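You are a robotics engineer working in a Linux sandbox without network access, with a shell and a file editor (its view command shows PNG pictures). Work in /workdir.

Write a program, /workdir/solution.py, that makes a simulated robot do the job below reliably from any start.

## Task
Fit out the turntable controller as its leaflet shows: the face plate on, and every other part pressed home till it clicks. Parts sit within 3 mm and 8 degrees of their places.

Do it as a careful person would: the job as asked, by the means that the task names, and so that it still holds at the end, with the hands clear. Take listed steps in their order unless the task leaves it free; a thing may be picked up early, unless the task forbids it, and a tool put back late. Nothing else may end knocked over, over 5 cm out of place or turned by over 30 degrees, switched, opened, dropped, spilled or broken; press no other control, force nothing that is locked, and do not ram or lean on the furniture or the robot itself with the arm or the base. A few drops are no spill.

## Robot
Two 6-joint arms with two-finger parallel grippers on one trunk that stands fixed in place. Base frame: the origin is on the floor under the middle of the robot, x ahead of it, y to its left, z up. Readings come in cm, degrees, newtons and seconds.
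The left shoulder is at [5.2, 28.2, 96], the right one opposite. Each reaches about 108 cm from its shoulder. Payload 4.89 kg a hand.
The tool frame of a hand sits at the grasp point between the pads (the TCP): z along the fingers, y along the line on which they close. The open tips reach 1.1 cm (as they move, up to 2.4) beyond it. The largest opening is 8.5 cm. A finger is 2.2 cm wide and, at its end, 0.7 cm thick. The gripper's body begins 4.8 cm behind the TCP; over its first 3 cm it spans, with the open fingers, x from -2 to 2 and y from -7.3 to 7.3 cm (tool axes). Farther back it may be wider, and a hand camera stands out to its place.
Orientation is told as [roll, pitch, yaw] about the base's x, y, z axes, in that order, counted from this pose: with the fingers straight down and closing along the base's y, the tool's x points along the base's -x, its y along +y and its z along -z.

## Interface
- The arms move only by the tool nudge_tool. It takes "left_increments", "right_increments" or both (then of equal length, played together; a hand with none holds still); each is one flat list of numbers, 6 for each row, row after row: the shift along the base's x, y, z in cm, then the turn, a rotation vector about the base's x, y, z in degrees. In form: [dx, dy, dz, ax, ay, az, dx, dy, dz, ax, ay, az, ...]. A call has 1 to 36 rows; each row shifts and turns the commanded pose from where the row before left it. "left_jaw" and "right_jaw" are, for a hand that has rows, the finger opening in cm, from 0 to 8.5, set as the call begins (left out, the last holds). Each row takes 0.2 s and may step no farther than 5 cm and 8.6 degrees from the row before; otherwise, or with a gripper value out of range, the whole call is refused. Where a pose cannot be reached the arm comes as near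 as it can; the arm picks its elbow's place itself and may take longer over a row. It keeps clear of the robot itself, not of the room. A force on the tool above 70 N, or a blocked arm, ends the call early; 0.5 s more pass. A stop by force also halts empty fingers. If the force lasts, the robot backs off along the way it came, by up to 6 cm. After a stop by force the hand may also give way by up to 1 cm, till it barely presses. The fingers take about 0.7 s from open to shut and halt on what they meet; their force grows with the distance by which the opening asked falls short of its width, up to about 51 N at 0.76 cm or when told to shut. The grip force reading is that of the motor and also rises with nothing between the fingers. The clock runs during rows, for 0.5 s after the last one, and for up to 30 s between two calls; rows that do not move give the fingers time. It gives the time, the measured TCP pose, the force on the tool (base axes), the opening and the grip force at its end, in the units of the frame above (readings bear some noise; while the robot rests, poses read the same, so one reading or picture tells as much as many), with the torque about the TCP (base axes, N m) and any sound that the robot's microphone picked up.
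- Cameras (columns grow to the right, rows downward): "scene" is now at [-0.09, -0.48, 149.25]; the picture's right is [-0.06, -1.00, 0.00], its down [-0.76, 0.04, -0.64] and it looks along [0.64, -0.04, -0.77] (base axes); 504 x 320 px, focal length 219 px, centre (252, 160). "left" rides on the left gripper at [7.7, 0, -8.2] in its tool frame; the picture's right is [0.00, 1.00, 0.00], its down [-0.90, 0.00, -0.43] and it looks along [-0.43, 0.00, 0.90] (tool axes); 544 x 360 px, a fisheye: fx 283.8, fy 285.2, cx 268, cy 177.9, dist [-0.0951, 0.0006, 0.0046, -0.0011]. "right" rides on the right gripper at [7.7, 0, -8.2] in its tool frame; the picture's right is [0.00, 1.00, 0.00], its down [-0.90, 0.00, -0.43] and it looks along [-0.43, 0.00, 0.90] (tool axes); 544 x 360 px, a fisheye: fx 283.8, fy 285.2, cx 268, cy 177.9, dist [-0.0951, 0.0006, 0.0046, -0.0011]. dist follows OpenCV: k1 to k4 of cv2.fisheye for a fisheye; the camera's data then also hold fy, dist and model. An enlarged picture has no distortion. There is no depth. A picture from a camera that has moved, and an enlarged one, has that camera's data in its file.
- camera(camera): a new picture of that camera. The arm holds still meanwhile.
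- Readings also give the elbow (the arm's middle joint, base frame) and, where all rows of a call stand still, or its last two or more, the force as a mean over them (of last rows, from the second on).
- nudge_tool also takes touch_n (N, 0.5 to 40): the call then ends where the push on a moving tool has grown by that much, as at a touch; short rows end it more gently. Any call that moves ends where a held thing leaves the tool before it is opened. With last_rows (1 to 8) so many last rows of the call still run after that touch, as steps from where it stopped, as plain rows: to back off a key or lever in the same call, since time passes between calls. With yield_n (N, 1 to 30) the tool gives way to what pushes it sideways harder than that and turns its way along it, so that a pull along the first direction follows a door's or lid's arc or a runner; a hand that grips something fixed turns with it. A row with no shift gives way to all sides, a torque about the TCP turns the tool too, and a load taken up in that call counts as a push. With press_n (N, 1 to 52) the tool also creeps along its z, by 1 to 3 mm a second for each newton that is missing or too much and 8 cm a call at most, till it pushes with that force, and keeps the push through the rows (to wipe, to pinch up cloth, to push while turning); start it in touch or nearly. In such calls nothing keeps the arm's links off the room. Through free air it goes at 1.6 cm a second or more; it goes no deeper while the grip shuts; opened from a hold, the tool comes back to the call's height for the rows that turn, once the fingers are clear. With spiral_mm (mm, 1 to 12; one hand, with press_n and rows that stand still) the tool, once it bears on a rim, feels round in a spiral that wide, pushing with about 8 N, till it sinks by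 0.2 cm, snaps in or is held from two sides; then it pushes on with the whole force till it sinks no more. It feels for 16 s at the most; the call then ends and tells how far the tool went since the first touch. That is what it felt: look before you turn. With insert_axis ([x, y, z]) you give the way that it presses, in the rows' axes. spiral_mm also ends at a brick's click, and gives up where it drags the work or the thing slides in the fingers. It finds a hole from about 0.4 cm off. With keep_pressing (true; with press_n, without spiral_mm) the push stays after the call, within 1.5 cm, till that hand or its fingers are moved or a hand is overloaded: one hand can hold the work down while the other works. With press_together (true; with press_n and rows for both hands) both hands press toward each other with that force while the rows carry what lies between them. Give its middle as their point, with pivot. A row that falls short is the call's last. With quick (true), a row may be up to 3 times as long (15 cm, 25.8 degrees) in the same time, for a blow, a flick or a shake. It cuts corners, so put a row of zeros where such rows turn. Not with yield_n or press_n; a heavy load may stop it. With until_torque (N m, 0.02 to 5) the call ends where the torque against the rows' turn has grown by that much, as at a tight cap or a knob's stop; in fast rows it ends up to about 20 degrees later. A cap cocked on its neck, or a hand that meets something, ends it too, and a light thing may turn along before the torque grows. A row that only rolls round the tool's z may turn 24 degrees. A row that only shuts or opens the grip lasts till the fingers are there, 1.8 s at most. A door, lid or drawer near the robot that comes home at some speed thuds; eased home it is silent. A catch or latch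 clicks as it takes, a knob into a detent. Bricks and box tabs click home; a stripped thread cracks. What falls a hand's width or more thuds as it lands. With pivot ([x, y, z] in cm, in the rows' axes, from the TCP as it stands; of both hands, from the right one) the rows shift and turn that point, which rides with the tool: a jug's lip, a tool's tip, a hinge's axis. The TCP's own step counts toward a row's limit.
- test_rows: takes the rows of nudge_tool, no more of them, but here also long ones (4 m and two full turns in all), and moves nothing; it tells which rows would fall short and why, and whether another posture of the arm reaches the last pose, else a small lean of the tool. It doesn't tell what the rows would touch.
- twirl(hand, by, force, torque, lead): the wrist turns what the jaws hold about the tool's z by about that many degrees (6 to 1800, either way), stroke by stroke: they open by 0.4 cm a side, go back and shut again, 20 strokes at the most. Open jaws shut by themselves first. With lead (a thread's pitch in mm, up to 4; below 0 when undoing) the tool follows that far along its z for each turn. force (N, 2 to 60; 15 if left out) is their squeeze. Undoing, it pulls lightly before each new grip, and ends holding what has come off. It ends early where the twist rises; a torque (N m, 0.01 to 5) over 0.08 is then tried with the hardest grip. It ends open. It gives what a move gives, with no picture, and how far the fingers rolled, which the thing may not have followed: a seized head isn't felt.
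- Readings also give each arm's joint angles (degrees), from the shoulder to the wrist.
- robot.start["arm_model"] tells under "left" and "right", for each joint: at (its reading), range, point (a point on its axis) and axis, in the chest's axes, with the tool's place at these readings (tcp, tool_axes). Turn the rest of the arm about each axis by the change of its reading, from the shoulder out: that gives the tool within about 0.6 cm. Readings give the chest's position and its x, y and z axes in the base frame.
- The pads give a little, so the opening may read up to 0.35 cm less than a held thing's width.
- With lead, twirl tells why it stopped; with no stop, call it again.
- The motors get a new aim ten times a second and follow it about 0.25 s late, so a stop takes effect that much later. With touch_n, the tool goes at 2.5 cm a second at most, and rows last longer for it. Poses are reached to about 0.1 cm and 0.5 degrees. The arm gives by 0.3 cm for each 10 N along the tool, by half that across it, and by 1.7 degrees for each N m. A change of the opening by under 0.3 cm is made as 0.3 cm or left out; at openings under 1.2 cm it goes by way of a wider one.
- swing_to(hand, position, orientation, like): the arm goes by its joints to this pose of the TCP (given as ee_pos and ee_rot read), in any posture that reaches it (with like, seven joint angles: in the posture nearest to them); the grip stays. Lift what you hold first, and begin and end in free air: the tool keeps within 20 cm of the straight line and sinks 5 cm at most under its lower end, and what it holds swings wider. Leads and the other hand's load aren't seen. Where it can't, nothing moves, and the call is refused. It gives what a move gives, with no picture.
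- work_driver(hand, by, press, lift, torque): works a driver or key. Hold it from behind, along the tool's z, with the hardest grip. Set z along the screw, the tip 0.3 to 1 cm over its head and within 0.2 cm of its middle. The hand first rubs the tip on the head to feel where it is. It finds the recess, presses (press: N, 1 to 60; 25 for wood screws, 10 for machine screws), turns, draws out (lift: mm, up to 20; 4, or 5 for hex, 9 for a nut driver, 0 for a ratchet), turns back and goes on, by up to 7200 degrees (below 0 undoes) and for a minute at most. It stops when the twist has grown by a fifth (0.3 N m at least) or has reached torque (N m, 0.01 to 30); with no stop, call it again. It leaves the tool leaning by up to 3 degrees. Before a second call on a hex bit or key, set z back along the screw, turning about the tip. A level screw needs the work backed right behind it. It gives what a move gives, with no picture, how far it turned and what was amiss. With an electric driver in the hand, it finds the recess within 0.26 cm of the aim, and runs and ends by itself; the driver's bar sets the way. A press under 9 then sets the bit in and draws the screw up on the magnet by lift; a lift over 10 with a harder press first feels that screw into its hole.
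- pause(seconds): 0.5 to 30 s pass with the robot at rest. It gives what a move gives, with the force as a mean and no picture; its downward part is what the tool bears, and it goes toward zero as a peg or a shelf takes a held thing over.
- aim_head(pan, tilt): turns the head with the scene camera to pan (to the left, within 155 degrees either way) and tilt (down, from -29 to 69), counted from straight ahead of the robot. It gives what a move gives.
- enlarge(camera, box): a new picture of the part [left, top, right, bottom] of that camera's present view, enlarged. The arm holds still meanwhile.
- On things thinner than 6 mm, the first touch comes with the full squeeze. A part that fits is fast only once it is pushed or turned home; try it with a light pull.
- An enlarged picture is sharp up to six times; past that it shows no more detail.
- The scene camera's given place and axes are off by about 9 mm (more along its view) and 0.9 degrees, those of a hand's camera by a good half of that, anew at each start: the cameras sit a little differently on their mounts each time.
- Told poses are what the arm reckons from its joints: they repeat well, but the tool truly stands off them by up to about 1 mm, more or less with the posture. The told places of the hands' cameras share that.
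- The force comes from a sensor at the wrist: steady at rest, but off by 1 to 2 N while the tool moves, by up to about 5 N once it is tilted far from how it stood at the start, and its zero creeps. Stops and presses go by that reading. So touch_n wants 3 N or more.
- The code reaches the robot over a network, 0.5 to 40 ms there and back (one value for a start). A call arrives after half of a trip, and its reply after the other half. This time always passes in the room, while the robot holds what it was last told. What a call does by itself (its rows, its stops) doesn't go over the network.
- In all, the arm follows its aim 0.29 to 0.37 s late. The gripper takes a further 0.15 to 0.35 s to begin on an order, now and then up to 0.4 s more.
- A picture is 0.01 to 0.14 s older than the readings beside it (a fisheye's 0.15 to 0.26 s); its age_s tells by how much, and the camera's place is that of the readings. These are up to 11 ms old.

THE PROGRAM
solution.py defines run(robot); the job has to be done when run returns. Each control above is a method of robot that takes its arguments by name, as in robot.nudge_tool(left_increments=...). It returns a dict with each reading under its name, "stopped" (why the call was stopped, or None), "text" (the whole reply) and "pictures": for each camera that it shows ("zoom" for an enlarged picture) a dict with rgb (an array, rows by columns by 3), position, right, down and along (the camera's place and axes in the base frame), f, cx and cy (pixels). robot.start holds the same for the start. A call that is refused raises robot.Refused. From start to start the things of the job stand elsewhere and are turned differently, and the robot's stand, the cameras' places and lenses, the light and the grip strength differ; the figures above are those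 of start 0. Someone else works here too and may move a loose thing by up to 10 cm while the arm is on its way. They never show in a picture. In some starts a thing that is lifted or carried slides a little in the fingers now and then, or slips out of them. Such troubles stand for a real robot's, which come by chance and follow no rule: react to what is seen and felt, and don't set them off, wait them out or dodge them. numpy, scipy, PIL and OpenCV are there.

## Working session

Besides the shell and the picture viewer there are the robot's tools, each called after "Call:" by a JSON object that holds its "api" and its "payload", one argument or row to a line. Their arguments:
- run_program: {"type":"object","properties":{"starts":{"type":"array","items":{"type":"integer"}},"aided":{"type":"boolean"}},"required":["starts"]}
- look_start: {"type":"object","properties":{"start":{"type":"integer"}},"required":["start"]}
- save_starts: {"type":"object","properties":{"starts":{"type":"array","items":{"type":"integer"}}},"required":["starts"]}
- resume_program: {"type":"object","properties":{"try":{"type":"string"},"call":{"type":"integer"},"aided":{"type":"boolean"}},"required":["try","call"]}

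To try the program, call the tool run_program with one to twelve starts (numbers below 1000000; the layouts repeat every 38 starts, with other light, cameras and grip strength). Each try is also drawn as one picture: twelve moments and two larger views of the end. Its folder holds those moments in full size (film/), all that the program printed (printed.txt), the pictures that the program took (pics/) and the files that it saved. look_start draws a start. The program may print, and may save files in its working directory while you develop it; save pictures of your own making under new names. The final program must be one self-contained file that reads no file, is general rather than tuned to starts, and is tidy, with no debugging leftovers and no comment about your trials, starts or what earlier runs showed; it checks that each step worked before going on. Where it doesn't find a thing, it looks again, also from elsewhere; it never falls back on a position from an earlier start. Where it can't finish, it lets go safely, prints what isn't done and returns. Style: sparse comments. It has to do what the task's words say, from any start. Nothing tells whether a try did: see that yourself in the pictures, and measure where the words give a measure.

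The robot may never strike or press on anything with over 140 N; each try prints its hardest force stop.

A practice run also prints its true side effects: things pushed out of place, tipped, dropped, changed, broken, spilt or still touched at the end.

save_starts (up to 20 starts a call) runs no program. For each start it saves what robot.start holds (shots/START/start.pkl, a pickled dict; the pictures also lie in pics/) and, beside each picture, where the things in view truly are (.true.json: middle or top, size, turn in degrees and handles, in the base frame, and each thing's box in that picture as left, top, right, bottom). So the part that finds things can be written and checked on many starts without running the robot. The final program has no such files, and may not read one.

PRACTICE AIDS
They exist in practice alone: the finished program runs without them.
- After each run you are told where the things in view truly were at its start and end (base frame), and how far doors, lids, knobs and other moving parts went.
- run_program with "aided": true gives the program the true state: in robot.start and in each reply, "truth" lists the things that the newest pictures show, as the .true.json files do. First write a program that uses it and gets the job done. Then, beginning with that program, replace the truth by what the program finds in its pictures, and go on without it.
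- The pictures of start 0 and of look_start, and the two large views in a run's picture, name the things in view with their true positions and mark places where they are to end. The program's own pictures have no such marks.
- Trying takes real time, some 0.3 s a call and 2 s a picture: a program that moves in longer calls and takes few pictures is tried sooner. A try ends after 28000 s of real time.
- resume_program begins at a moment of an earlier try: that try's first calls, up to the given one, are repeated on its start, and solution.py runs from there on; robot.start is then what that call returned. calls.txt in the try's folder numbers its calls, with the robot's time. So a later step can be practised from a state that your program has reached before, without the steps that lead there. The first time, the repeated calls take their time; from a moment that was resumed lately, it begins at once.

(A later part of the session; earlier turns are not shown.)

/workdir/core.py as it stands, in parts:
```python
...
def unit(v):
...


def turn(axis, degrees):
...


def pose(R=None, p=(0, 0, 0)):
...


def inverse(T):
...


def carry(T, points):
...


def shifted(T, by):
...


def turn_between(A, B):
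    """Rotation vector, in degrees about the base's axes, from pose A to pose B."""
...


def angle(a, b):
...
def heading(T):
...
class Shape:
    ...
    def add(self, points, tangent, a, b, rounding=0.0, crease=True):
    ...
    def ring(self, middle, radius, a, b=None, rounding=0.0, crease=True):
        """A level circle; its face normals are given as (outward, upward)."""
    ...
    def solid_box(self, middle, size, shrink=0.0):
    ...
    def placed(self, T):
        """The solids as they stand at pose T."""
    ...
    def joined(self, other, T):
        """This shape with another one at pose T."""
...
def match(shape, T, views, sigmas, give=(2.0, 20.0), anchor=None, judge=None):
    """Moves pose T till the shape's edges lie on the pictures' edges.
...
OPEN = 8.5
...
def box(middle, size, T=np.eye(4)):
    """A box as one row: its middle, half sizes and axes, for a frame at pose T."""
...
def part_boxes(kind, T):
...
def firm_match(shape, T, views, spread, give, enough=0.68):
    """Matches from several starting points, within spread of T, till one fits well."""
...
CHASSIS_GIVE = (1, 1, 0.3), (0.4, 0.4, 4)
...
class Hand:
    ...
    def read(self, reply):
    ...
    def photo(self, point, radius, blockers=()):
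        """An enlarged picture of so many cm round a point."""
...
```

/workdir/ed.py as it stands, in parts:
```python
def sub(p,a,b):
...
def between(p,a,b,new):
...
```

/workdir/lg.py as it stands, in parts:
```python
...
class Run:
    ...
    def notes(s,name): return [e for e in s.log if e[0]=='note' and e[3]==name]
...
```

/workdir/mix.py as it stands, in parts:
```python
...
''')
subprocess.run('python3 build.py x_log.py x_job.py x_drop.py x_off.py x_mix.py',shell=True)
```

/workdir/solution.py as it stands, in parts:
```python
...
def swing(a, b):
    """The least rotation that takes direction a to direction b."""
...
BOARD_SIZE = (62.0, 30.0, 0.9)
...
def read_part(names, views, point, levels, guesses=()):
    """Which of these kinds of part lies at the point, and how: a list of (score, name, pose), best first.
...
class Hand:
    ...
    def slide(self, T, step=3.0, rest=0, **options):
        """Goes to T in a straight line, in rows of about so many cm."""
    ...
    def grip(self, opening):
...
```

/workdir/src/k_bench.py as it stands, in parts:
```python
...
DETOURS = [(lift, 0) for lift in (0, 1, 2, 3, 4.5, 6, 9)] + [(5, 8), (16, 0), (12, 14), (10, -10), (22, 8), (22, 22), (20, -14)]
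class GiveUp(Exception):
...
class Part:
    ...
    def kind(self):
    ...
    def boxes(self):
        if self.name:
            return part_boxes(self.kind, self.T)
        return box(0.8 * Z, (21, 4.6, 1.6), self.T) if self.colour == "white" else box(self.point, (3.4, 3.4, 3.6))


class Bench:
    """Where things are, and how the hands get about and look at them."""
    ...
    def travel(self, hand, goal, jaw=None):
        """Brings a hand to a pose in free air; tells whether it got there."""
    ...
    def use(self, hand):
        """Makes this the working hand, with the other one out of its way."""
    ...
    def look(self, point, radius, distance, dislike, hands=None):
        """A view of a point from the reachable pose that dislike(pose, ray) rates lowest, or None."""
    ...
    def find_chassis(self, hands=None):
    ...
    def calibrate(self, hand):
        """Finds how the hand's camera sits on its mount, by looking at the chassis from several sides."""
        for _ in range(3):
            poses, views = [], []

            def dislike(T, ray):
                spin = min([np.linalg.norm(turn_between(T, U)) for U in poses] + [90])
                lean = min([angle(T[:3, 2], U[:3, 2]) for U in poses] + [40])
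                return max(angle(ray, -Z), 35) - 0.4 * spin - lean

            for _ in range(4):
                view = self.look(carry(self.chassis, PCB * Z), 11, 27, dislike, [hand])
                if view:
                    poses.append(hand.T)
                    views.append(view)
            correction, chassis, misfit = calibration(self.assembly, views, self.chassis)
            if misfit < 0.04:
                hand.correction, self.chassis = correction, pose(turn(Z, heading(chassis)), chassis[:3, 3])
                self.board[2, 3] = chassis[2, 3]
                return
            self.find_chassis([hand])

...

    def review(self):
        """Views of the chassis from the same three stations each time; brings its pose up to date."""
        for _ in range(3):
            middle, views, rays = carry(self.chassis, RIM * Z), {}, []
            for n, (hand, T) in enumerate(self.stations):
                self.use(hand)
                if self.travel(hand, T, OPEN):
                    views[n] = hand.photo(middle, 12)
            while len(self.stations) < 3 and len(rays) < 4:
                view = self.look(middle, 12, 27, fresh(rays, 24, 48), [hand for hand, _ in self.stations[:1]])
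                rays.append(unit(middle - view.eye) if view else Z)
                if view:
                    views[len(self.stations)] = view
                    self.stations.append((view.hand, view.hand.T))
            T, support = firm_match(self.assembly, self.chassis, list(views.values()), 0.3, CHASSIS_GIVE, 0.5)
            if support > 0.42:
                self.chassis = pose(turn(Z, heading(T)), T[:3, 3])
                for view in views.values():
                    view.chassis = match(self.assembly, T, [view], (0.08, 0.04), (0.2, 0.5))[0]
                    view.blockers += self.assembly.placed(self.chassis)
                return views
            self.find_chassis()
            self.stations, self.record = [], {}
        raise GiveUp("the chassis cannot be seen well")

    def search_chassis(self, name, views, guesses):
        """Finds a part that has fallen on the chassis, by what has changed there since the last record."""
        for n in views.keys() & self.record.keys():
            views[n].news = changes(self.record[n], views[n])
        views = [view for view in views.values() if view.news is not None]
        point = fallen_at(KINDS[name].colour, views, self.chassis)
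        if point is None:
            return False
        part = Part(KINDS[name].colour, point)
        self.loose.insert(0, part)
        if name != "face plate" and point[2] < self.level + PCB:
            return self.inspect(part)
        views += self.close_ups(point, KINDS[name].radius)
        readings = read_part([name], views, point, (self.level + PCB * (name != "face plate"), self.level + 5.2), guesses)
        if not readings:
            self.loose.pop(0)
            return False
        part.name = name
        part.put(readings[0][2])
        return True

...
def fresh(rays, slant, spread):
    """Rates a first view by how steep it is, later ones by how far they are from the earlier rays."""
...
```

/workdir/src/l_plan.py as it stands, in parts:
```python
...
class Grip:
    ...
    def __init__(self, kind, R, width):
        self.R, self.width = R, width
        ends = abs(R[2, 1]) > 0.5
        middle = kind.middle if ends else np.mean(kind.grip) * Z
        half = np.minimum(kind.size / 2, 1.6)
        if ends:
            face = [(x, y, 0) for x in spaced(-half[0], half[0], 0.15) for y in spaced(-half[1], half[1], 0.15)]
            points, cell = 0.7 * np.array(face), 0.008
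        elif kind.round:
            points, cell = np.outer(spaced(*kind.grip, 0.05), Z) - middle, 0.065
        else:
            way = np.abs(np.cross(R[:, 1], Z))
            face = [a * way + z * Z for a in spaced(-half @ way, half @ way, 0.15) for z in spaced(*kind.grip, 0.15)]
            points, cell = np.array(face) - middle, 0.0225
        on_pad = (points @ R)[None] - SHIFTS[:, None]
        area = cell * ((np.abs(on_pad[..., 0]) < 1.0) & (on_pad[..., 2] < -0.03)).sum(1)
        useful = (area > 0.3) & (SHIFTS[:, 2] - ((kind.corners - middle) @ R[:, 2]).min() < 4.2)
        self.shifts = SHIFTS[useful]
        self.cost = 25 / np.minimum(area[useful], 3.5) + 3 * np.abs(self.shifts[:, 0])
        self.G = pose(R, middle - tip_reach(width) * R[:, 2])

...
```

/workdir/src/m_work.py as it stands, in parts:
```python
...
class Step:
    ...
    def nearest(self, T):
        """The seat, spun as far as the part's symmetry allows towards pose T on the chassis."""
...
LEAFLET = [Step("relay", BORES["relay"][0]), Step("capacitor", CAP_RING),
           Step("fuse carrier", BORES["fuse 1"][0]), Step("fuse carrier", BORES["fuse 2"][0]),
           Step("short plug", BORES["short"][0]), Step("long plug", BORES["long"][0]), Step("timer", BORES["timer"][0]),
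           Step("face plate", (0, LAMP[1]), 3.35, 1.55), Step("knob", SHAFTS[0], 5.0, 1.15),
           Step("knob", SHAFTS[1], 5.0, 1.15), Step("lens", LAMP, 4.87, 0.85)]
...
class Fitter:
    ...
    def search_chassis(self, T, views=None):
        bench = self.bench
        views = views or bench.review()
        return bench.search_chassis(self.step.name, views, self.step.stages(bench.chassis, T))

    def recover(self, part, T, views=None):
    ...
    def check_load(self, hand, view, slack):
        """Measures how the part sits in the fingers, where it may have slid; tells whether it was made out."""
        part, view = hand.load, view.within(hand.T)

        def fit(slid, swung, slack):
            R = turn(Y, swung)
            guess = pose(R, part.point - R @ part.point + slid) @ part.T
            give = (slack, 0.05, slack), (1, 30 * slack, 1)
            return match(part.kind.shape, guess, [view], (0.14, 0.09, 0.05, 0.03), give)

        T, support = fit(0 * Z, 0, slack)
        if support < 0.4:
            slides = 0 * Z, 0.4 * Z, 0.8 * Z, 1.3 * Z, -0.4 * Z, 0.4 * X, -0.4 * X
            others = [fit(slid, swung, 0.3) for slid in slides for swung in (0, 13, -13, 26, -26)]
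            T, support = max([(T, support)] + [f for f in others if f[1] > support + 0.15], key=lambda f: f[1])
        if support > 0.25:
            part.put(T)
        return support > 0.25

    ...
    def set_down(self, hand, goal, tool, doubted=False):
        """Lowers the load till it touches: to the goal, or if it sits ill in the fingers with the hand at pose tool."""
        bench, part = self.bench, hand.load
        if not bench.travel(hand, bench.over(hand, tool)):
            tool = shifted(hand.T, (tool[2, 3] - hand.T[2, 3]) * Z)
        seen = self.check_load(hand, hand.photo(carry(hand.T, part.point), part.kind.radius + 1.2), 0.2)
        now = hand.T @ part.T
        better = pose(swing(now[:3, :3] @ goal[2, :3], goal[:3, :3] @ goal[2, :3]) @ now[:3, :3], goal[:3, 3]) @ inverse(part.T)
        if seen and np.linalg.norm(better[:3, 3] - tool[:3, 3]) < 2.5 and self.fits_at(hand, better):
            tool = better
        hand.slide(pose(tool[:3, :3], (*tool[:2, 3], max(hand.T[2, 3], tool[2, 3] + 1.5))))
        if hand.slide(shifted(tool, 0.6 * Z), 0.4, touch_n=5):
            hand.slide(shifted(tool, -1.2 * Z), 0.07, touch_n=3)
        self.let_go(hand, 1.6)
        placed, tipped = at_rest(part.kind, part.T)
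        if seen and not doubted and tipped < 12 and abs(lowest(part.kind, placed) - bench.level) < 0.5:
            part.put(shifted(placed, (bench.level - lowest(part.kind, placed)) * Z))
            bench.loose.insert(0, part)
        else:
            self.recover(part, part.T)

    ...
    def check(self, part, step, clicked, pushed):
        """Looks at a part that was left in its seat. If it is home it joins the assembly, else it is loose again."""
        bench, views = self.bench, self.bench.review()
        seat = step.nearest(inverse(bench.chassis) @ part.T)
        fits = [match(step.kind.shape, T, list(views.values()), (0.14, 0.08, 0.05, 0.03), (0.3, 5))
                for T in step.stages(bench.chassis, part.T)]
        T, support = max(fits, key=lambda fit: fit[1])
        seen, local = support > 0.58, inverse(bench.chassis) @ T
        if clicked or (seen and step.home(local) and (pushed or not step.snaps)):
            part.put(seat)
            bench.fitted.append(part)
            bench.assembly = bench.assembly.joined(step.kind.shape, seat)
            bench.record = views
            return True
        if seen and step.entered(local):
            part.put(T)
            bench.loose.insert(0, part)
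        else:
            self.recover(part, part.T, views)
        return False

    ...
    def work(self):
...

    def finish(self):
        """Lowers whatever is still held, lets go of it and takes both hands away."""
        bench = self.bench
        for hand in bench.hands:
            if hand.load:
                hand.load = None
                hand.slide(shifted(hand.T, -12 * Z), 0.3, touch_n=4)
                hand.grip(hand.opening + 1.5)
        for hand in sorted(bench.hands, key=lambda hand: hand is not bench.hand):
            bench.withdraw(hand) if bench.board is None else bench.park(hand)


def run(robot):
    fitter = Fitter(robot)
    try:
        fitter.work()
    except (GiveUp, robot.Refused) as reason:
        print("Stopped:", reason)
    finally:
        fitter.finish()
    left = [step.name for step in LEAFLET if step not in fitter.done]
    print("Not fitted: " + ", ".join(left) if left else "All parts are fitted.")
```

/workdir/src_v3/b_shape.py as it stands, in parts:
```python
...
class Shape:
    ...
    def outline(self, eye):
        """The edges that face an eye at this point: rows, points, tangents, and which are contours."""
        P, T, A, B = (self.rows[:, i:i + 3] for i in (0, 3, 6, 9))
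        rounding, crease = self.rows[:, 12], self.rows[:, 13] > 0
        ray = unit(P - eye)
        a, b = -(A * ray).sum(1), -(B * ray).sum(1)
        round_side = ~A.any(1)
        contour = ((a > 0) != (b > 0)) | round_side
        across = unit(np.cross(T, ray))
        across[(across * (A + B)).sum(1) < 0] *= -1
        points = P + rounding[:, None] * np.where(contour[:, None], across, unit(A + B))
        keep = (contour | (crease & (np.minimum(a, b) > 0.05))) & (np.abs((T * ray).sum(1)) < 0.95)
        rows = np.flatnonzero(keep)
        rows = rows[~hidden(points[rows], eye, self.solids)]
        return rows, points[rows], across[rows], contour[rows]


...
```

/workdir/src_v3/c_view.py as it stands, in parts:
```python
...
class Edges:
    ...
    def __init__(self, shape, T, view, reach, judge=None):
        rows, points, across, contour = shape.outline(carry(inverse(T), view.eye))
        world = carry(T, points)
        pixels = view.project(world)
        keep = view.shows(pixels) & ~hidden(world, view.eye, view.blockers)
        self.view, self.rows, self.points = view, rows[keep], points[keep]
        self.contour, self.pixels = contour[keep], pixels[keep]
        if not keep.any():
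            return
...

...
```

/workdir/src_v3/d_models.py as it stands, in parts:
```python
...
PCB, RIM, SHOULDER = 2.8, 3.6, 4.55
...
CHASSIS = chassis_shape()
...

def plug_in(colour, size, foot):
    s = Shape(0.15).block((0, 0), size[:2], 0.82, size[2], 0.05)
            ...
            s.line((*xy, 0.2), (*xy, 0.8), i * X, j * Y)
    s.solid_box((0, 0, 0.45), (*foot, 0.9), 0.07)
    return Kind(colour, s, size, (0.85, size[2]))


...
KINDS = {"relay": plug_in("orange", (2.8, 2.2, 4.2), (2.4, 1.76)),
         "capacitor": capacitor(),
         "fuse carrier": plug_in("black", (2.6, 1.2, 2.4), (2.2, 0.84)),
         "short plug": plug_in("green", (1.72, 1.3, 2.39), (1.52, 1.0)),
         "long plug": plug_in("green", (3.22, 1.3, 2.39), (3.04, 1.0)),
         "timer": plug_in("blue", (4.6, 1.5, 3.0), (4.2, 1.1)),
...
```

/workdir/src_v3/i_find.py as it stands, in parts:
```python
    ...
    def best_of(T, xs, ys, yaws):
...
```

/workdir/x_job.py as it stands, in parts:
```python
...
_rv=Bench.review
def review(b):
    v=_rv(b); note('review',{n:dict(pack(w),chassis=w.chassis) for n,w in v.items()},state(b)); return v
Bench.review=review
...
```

```bash
cd /workdir; python3 bench_parts.py runs/020_start2? | tail -14; python3 - <<'E'
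from ed import *
sub('src/d_models.py','def plug_in(colour, size, foot):','def plug_in(colour, size, foot, screws=0):')
sub('src/d_models.py','''    s.solid_box((0, 0, 0.45), (*foot, 0.9), 0.07)
''','''    for n in range(screws):
        s.ring((0.76 * (n - (screws - 1) / 2), 0, size[2] + 0.03), 0.28, (0, 1))
    s.solid_box((0, 0, 0.45), (*foot, 0.9), 0.07)
''')
sub('src/d_models.py','(1.52, 1.0))','(1.52, 1.0), 2)')
sub('src/d_models.py','(3.04, 1.0))','(3.04, 1.0), 4)')
p='src/k_bench.py'
sub(p,'''        if self.name:
            return part_boxes(self.kind, self.T)
        return box(0.8 * Z, (21, 4.6, 1.6), self.T) if self.colour == "white" else box(self.point, (3.4, 3.4, 3.6))
''','''        if self.name:
            return part_boxes(self.kind, self.T)
        if self.colour == "white" and self.T is not None:
            return box(0.8 * Z, (21, 4.6, 1.6), self.T)
        return box(self.point, (3.4, 3.4, 3.6))
''')
between(p,'''            poses, views = [], []

            def dislike''','''            correction, chassis, misfit''','''            middle, poses, views = carry(self.chassis, PCB * Z), [], []

            def dislike(T, ray):
                spin = min([np.linalg.norm(turn_between(T, U)) for U in poses] + [70])
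                spread = min([angle(ray, middle - view.eye) for view in views] + [50])
                return max(angle(ray, -Z), 42 if views else 15) - 0.3 * spin - spread

            for _ in range(5):
                view = self.look(middle, 11, 27, dislike, [hand])
                if view:
                    poses.append(hand.T)
                    views.append(view)
''')
between(p,'    def review(self','    def search_chassis','''    def review(self, cover=()):
        """Views of the chassis from the same three stations each time; brings its pose up to date.

        cover: solids on the chassis that may hide some of it.
        """
        shape = copy.copy(self.assembly)
        shape.solids = shape.solids + list(cover)
        for _ in range(3):
            middle, views, rays = carry(self.chassis, RIM * Z), {}, []
            for n, (hand, T) in enumerate(self.stations):
                self.use(hand)
                if self.travel(hand, T, OPEN):
                    views[n] = hand.photo(middle, 12)
            while len(self.stations) < 3 and len(rays) < 4:
                view = self.look(middle, 12, 27, fresh(rays, 24, 48), [hand for hand, _ in self.stations[:1]])
                rays.append(unit(middle - view.eye) if view else Z)
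                if view:
                    views[len(self.stations)] = view
                    self.stations.append((view.hand, view.hand.T))
            T, _ = firm_match(shape, self.chassis, list(views.values()), 0.3, CHASSIS_GIVE, 0.5)
            fits = [match(shape, T, [view], (0.12, 0.07, 0.04, 0.03), (0.2, 0.5)) for view in views.values()]
            if len(fits) > 1 and np.mean([support for _, support in fits]) > 0.47:
                self.chassis = pose(turn(Z, heading(T)), T[:3, 3])
                for view, (seen, _) in zip(views.values(), fits):
                    view.T, view.chassis = self.chassis @ inverse(seen) @ view.T, self.chassis
                    view.blockers += self.assembly.placed(self.chassis)
                return views
            self.find_chassis()
            self.stations, self.record = [], {}
        raise GiveUp("the chassis cannot be seen well")

''')
sub('src/m_work.py','bench, views = self.bench, self.bench.review()\n        seat = step.nearest(inverse(bench.chassis) @ part.T)\n','bench = self.bench\n        seat = step.nearest(inverse(bench.chassis) @ part.T)\n        views = bench.review(step.kind.shape.placed(seat))\n')
sub('src/m_work.py','if support < 0.4:\n            slides','if support < 0.33:\n            slides')
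sub('src/m_work.py','f[1] > support + 0.15','f[1] > support + 0.28')
sub('x_job.py','def review(b):\n    v=_rv(b);','def review(b,*a):\n    v=_rv(b,*a);')
E
python3 build.py; python3 bench_parts.py runs/020_start2? | tail -14; python3 - <<'E'
# per-view supports in reviews, true pose and wrong poses
from lg import *
for d in sorted(glob.glob('runs/020_*')):
    r=Run(d); out=[]; bad=[]
    for e in r.notes('review')[::3]:
        st=e[5]; ch=st['chassis']; sh=CHASSIS
        for p in st['fitted']: sh=sh.joined(KINDS[p['name']].shape,p['T'])
        k=len(st['fitted']); sh=copy.copy(sh)
        if e[1]>100 and k<11: sh.solids=sh.solids+LEAFLET[k].kind.shape.placed(LEAFLET[k].seat)
        vs=[r.view(dict(p,blockers=p['blockers'][:9])) for p in e[4].values()]
        f=lambda T:np.mean([match(sh,T,[v],(0.12,.07,.04,.03),(.2,.5))[1] for v in vs])
        out.append(f(ch))
        if k in(0,6): bad.append(f(firm_match(sh,shifted(ch,(1.2,1.5,0)),vs,.3,CHASSIS_GIVE,.5)[0]))
    print(d[5:],np.round(out,2),np.round(bad,2))
E
```

```text
runs/020_start21 238 2 fuse carrier fuse carrier WRONG 0.38 0.31 90 90
runs/020_start26 54 2 orange relay relay ok 0.18 0.30 89 90
runs/020_start26 324 2 fluted knob knob WRONG 0.48 0.31 7 0
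relay 2 1.0 score [0.18 0.22] lead [0.3 0.3]
capacitor 1 1.0 score [0.64 0.64] lead [0.16 0.16]
fuse carrier 4 0.75 score [0.33 0.42] lead [0.29 0.31]
knob 1 0.0 score [0.48 0.48] lead [0.31 0.31]
runs/020_start21 238 2 fuse carrier fuse carrier WRONG 0.38 0.31 90 90
runs/020_start26 54 2 orange relay relay ok 0.18 0.30 89 90
runs/020_start26 324 2 fluted knob knob WRONG 0.48 0.31 7 0
relay 2 1.0 score [0.18 0.22] lead [0.3 0.3]
capacitor 1 1.0 score [0.64 0.64] lead [0.16 0.16]
fuse carrier 4 0.75 score [0.33 0.42] lead [0.29 0.31]
knob 1 0.0 score [0.48 0.48] lead [0.31 0.31]
020_start10 [0.81 0.74 0.7  0.66] [0.28]
020_start20 [0.83 0.78 0.74 0.7 ] [0.31]
020_start21 [0.8  0.75 0.71 0.7 ] [0.33]
020_start26 [0.81 0.77 0.72] [0.25]
020_start27 [0.83 0.78 0.72 0.72] [0.27]
020_start28 [0.79 0.76 0.73 0.68 0.7 ] [0.26]
020_start29 [0.83 0.76 0.71 0.7 ] [0.35]
020_start30 [0.72 0.67 0.64 0.62] [0.22]
020_start33 [0.82 0.76 0.72 0.66] [0.32]
020_start36 [0.82 0.77 0.71 0.67] [0.27]
020_start7 [0.82 0.78 0.74 0.64 0.65] [0.24 0.2 ]
020_start8 [0.81 0.74 0.69 0.65] [0.36]
```

```bash
cd /workdir; awk 'length>120{print FILENAME":"FNR": "length": "$0}' src/?_*.py; python3 - <<'E'
import ast,re
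s=open('core.py').read(); t=ast.parse(s)
names=set()
for n in ast.walk(t):
    if isinstance(n,(ast.FunctionDef,ast.ClassDef)): names.add(n.name)
    if isinstance(n,ast.Name) and isinstance(n.ctx,ast.Store): names.add(n.id)
    if isinstance(n,ast.Attribute) and isinstance(n.ctx,ast.Store): names.add(n.attr)
    if isinstance(n,ast.arg): names.add(n.arg)
print([n for n in names if len(re.findall(r'\b'+n+r'\b',s))<2])
for f in ast.walk(t):
    if isinstance(f,ast.FunctionDef):
        st={n.id for n in ast.walk(f) if isinstance(n,ast.Name) and isinstance(n.ctx,ast.Store)}|{a.arg for a in f.args.args}
        ld={n.id for n in ast.walk(f) if isinstance(n,ast.Name) and isinstance(n.ctx,ast.Load)}
        if st-ld-{'_','self'}: print(f.name,st-ld-{'_','self'})
at={n.attr for n in ast.walk(t) if isinstance(n,ast.Attribute) and isinstance(n.ctx,ast.Store)}-{n.attr for n in ast.walk(t) if isinstance(n,ast.Attribute) and isinstance(n.ctx,ast.Load)}
print(at)
E
grep -n "#" core.py | grep -v -- "-------" | head; python3 -m pyflakes core.py 2>&1 | head -3
```

```text
src/i_find.py:112: 121:     _, T = best_of(board @ pose(p=(0, 0, -BOARD_SIZE[2])), np.arange(-30, 31, 1.5), np.arange(24, 42), range(-28, 29, 4))
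src/i_find.py:209: 121:     changed = np.abs(np.log((new + 12) / (np.clip(new, cv2.erode(old, None), cv2.dilate(old, None)) + 12))).max(2) > 0.13
src/k_bench.py:6: 128: DETOURS = [(lift, 0) for lift in (0, 1, 2, 3, 4.5, 6, 9)] + [(5, 8), (16, 0), (12, 14), (10, -10), (22, 8), (22, 22), (20, -14)]
src/k_bench.py:303: 122:         readings = read_part([name], views, point, (self.level + PCB * (name != "face plate"), self.level + 5.2), guesses)
src/l_plan.py:284: 126:         dislike += 0.08 * (np.linalg.norm(spots - self.part.point, axis=1) + np.linalg.norm(spots - self.seat[:3, 3], axis=1))
src/m_work.py:172: 128:         better = pose(swing(now[:3, :3] @ goal[2, :3], goal[:3, :3] @ goal[2, :3]) @ now[:3, :3], goal[:3, 3]) @ inverse(part.T)
['run']
{'R', 'contour'}
1228:    # -- getting about
1295:    # -- looking
1893:    # -- finding and taking
1989:    # -- putting down
2082:    # -- the steps
python3.13: No module named pyflakes
```

```bash
cd /workdir; python3 - <<'E'
from ed import *
sub('src/i_find.py','''    _, T = best_of(board @ pose(p=(0, 0, -BOARD_SIZE[2])), np.arange(-30, 31, 1.5), np.arange(24, 42), range(-28, 29, 4))
''','''    table = board @ pose(p=(0, 0, -BOARD_SIZE[2]))
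    _, T = best_of(table, np.arange(-30, 31, 1.5), np.arange(24, 42), range(-28, 29, 4))
''')
sub('src/i_find.py','''    changed = np.abs(np.log((new + 12) / (np.clip(new, cv2.erode(old, None), cv2.dilate(old, None)) + 12))).max(2) > 0.13
''','''    nearest = np.clip(new, cv2.erode(old, None), cv2.dilate(old, None))
    changed = np.abs(np.log((new + 12) / (nearest + 12))).max(2) > 0.13
''')
sub('src/k_bench.py','''9)] + [(5, 8), (16, 0), (12, 14), (10, -10), (22, 8), (22, 22), (20, -14)]''','''9)]
DETOURS += [(5, 8), (16, 0), (12, 14), (10, -10), (22, 8), (22, 22), (20, -14)]''')
sub('src/k_bench.py','''        readings = read_part([name], views, point, (self.level + PCB * (name != "face plate"), self.level + 5.2), guesses)
''','''        levels = self.level + PCB * (name != "face plate"), self.level + 5.2
        readings = read_part([name], views, point, levels, guesses)
''')
sub('src/l_plan.py','''        dislike += 0.08 * (np.linalg.norm(spots - self.part.point, axis=1) + np.linalg.norm(spots - self.seat[:3, 3], axis=1))
''','''        dislike += 0.08 * sum(np.linalg.norm(spots - end, axis=1) for end in (self.part.point, self.seat[:3, 3]))
''')
sub('src/m_work.py','''        now = hand.T @ part.T
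        better = pose(swing(now[:3, :3] @ goal[2, :3], goal[:3, :3] @ goal[2, :3]) @ now[:3, :3], goal[:3, 3]) @ inverse(part.T)
''','''        now = (hand.T @ part.T)[:3, :3]
        better = pose(swing(now @ goal[2, :3], Z) @ now, goal[:3, 3]) @ inverse(part.T)
''')
sub('src/l_plan.py','self.R, self.width = R, width','self.width = width')
sub('src/b_shape.py','''rows, points, tangents, and which are contours."""''','''their rows, their points, and the ways across them."""''')
sub('src/b_shape.py','return rows, points[rows], across[rows], contour[rows]','return rows, points[rows], across[rows]')
sub('src/c_view.py','rows, points, across, contour = shape','rows, points, across = shape')
sub('src/c_view.py','self.contour, self.pixels = contour[keep], pixels[keep]','self.pixels = pixels[keep]')
between('src/m_work.py','    def finish(self)',None,'''    def finish(self):
        """Lowers whatever is still held, lets go of it and takes both hands away."""
        bench = self.bench
        for hand in bench.hands:
            if hand.load:
                hand.load = None
                hand.slide(shifted(hand.T, -12 * Z), 0.3, touch_n=4)
                hand.grip(hand.opening + 1.5)
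        leave = bench.park if len(self.done) == len(LEAFLET) else bench.withdraw
        for hand in sorted(bench.hands, key=lambda hand: hand is not bench.hand):
            leave(hand)


def run(robot):
    fitter = Fitter(robot)
    try:
        fitter.work()
    except Exception as reason:
        print("Stopped:", repr(reason))
    fitter.finish()
    left = [step.name for step in LEAFLET if step not in fitter.done]
    print("Not fitted: " + ", ".join(left) if left else "All parts are fitted.")
''')
E
grep -n "\.rows" src/c_view.py | head; python3 build.py final; python3 -c "import solution; print('ok')"; wc solution.py; python3 rp.py runs/019_start0:871 | head -1; python3 v11.py | head -2
```

```text
75:        self.view, self.rows, self.points = view, rows[keep], points[keep]
123:                if not len(edges.rows):
ok
  2192  13417 106228 solution.py
runs/019_start0:871 timer right lean 20 w 1.73 gape 2.40 pluck tip [1.36 0.21 2.18] y [0.2  0.92 0.32] z [-0.48  0.38 -0.79] goal [59.9 10.8 76.7] 2.3s
77
0 0 mean [ 0.619  0.106 -0.036  1.144] min s 0.39 max tilt 4.4
```

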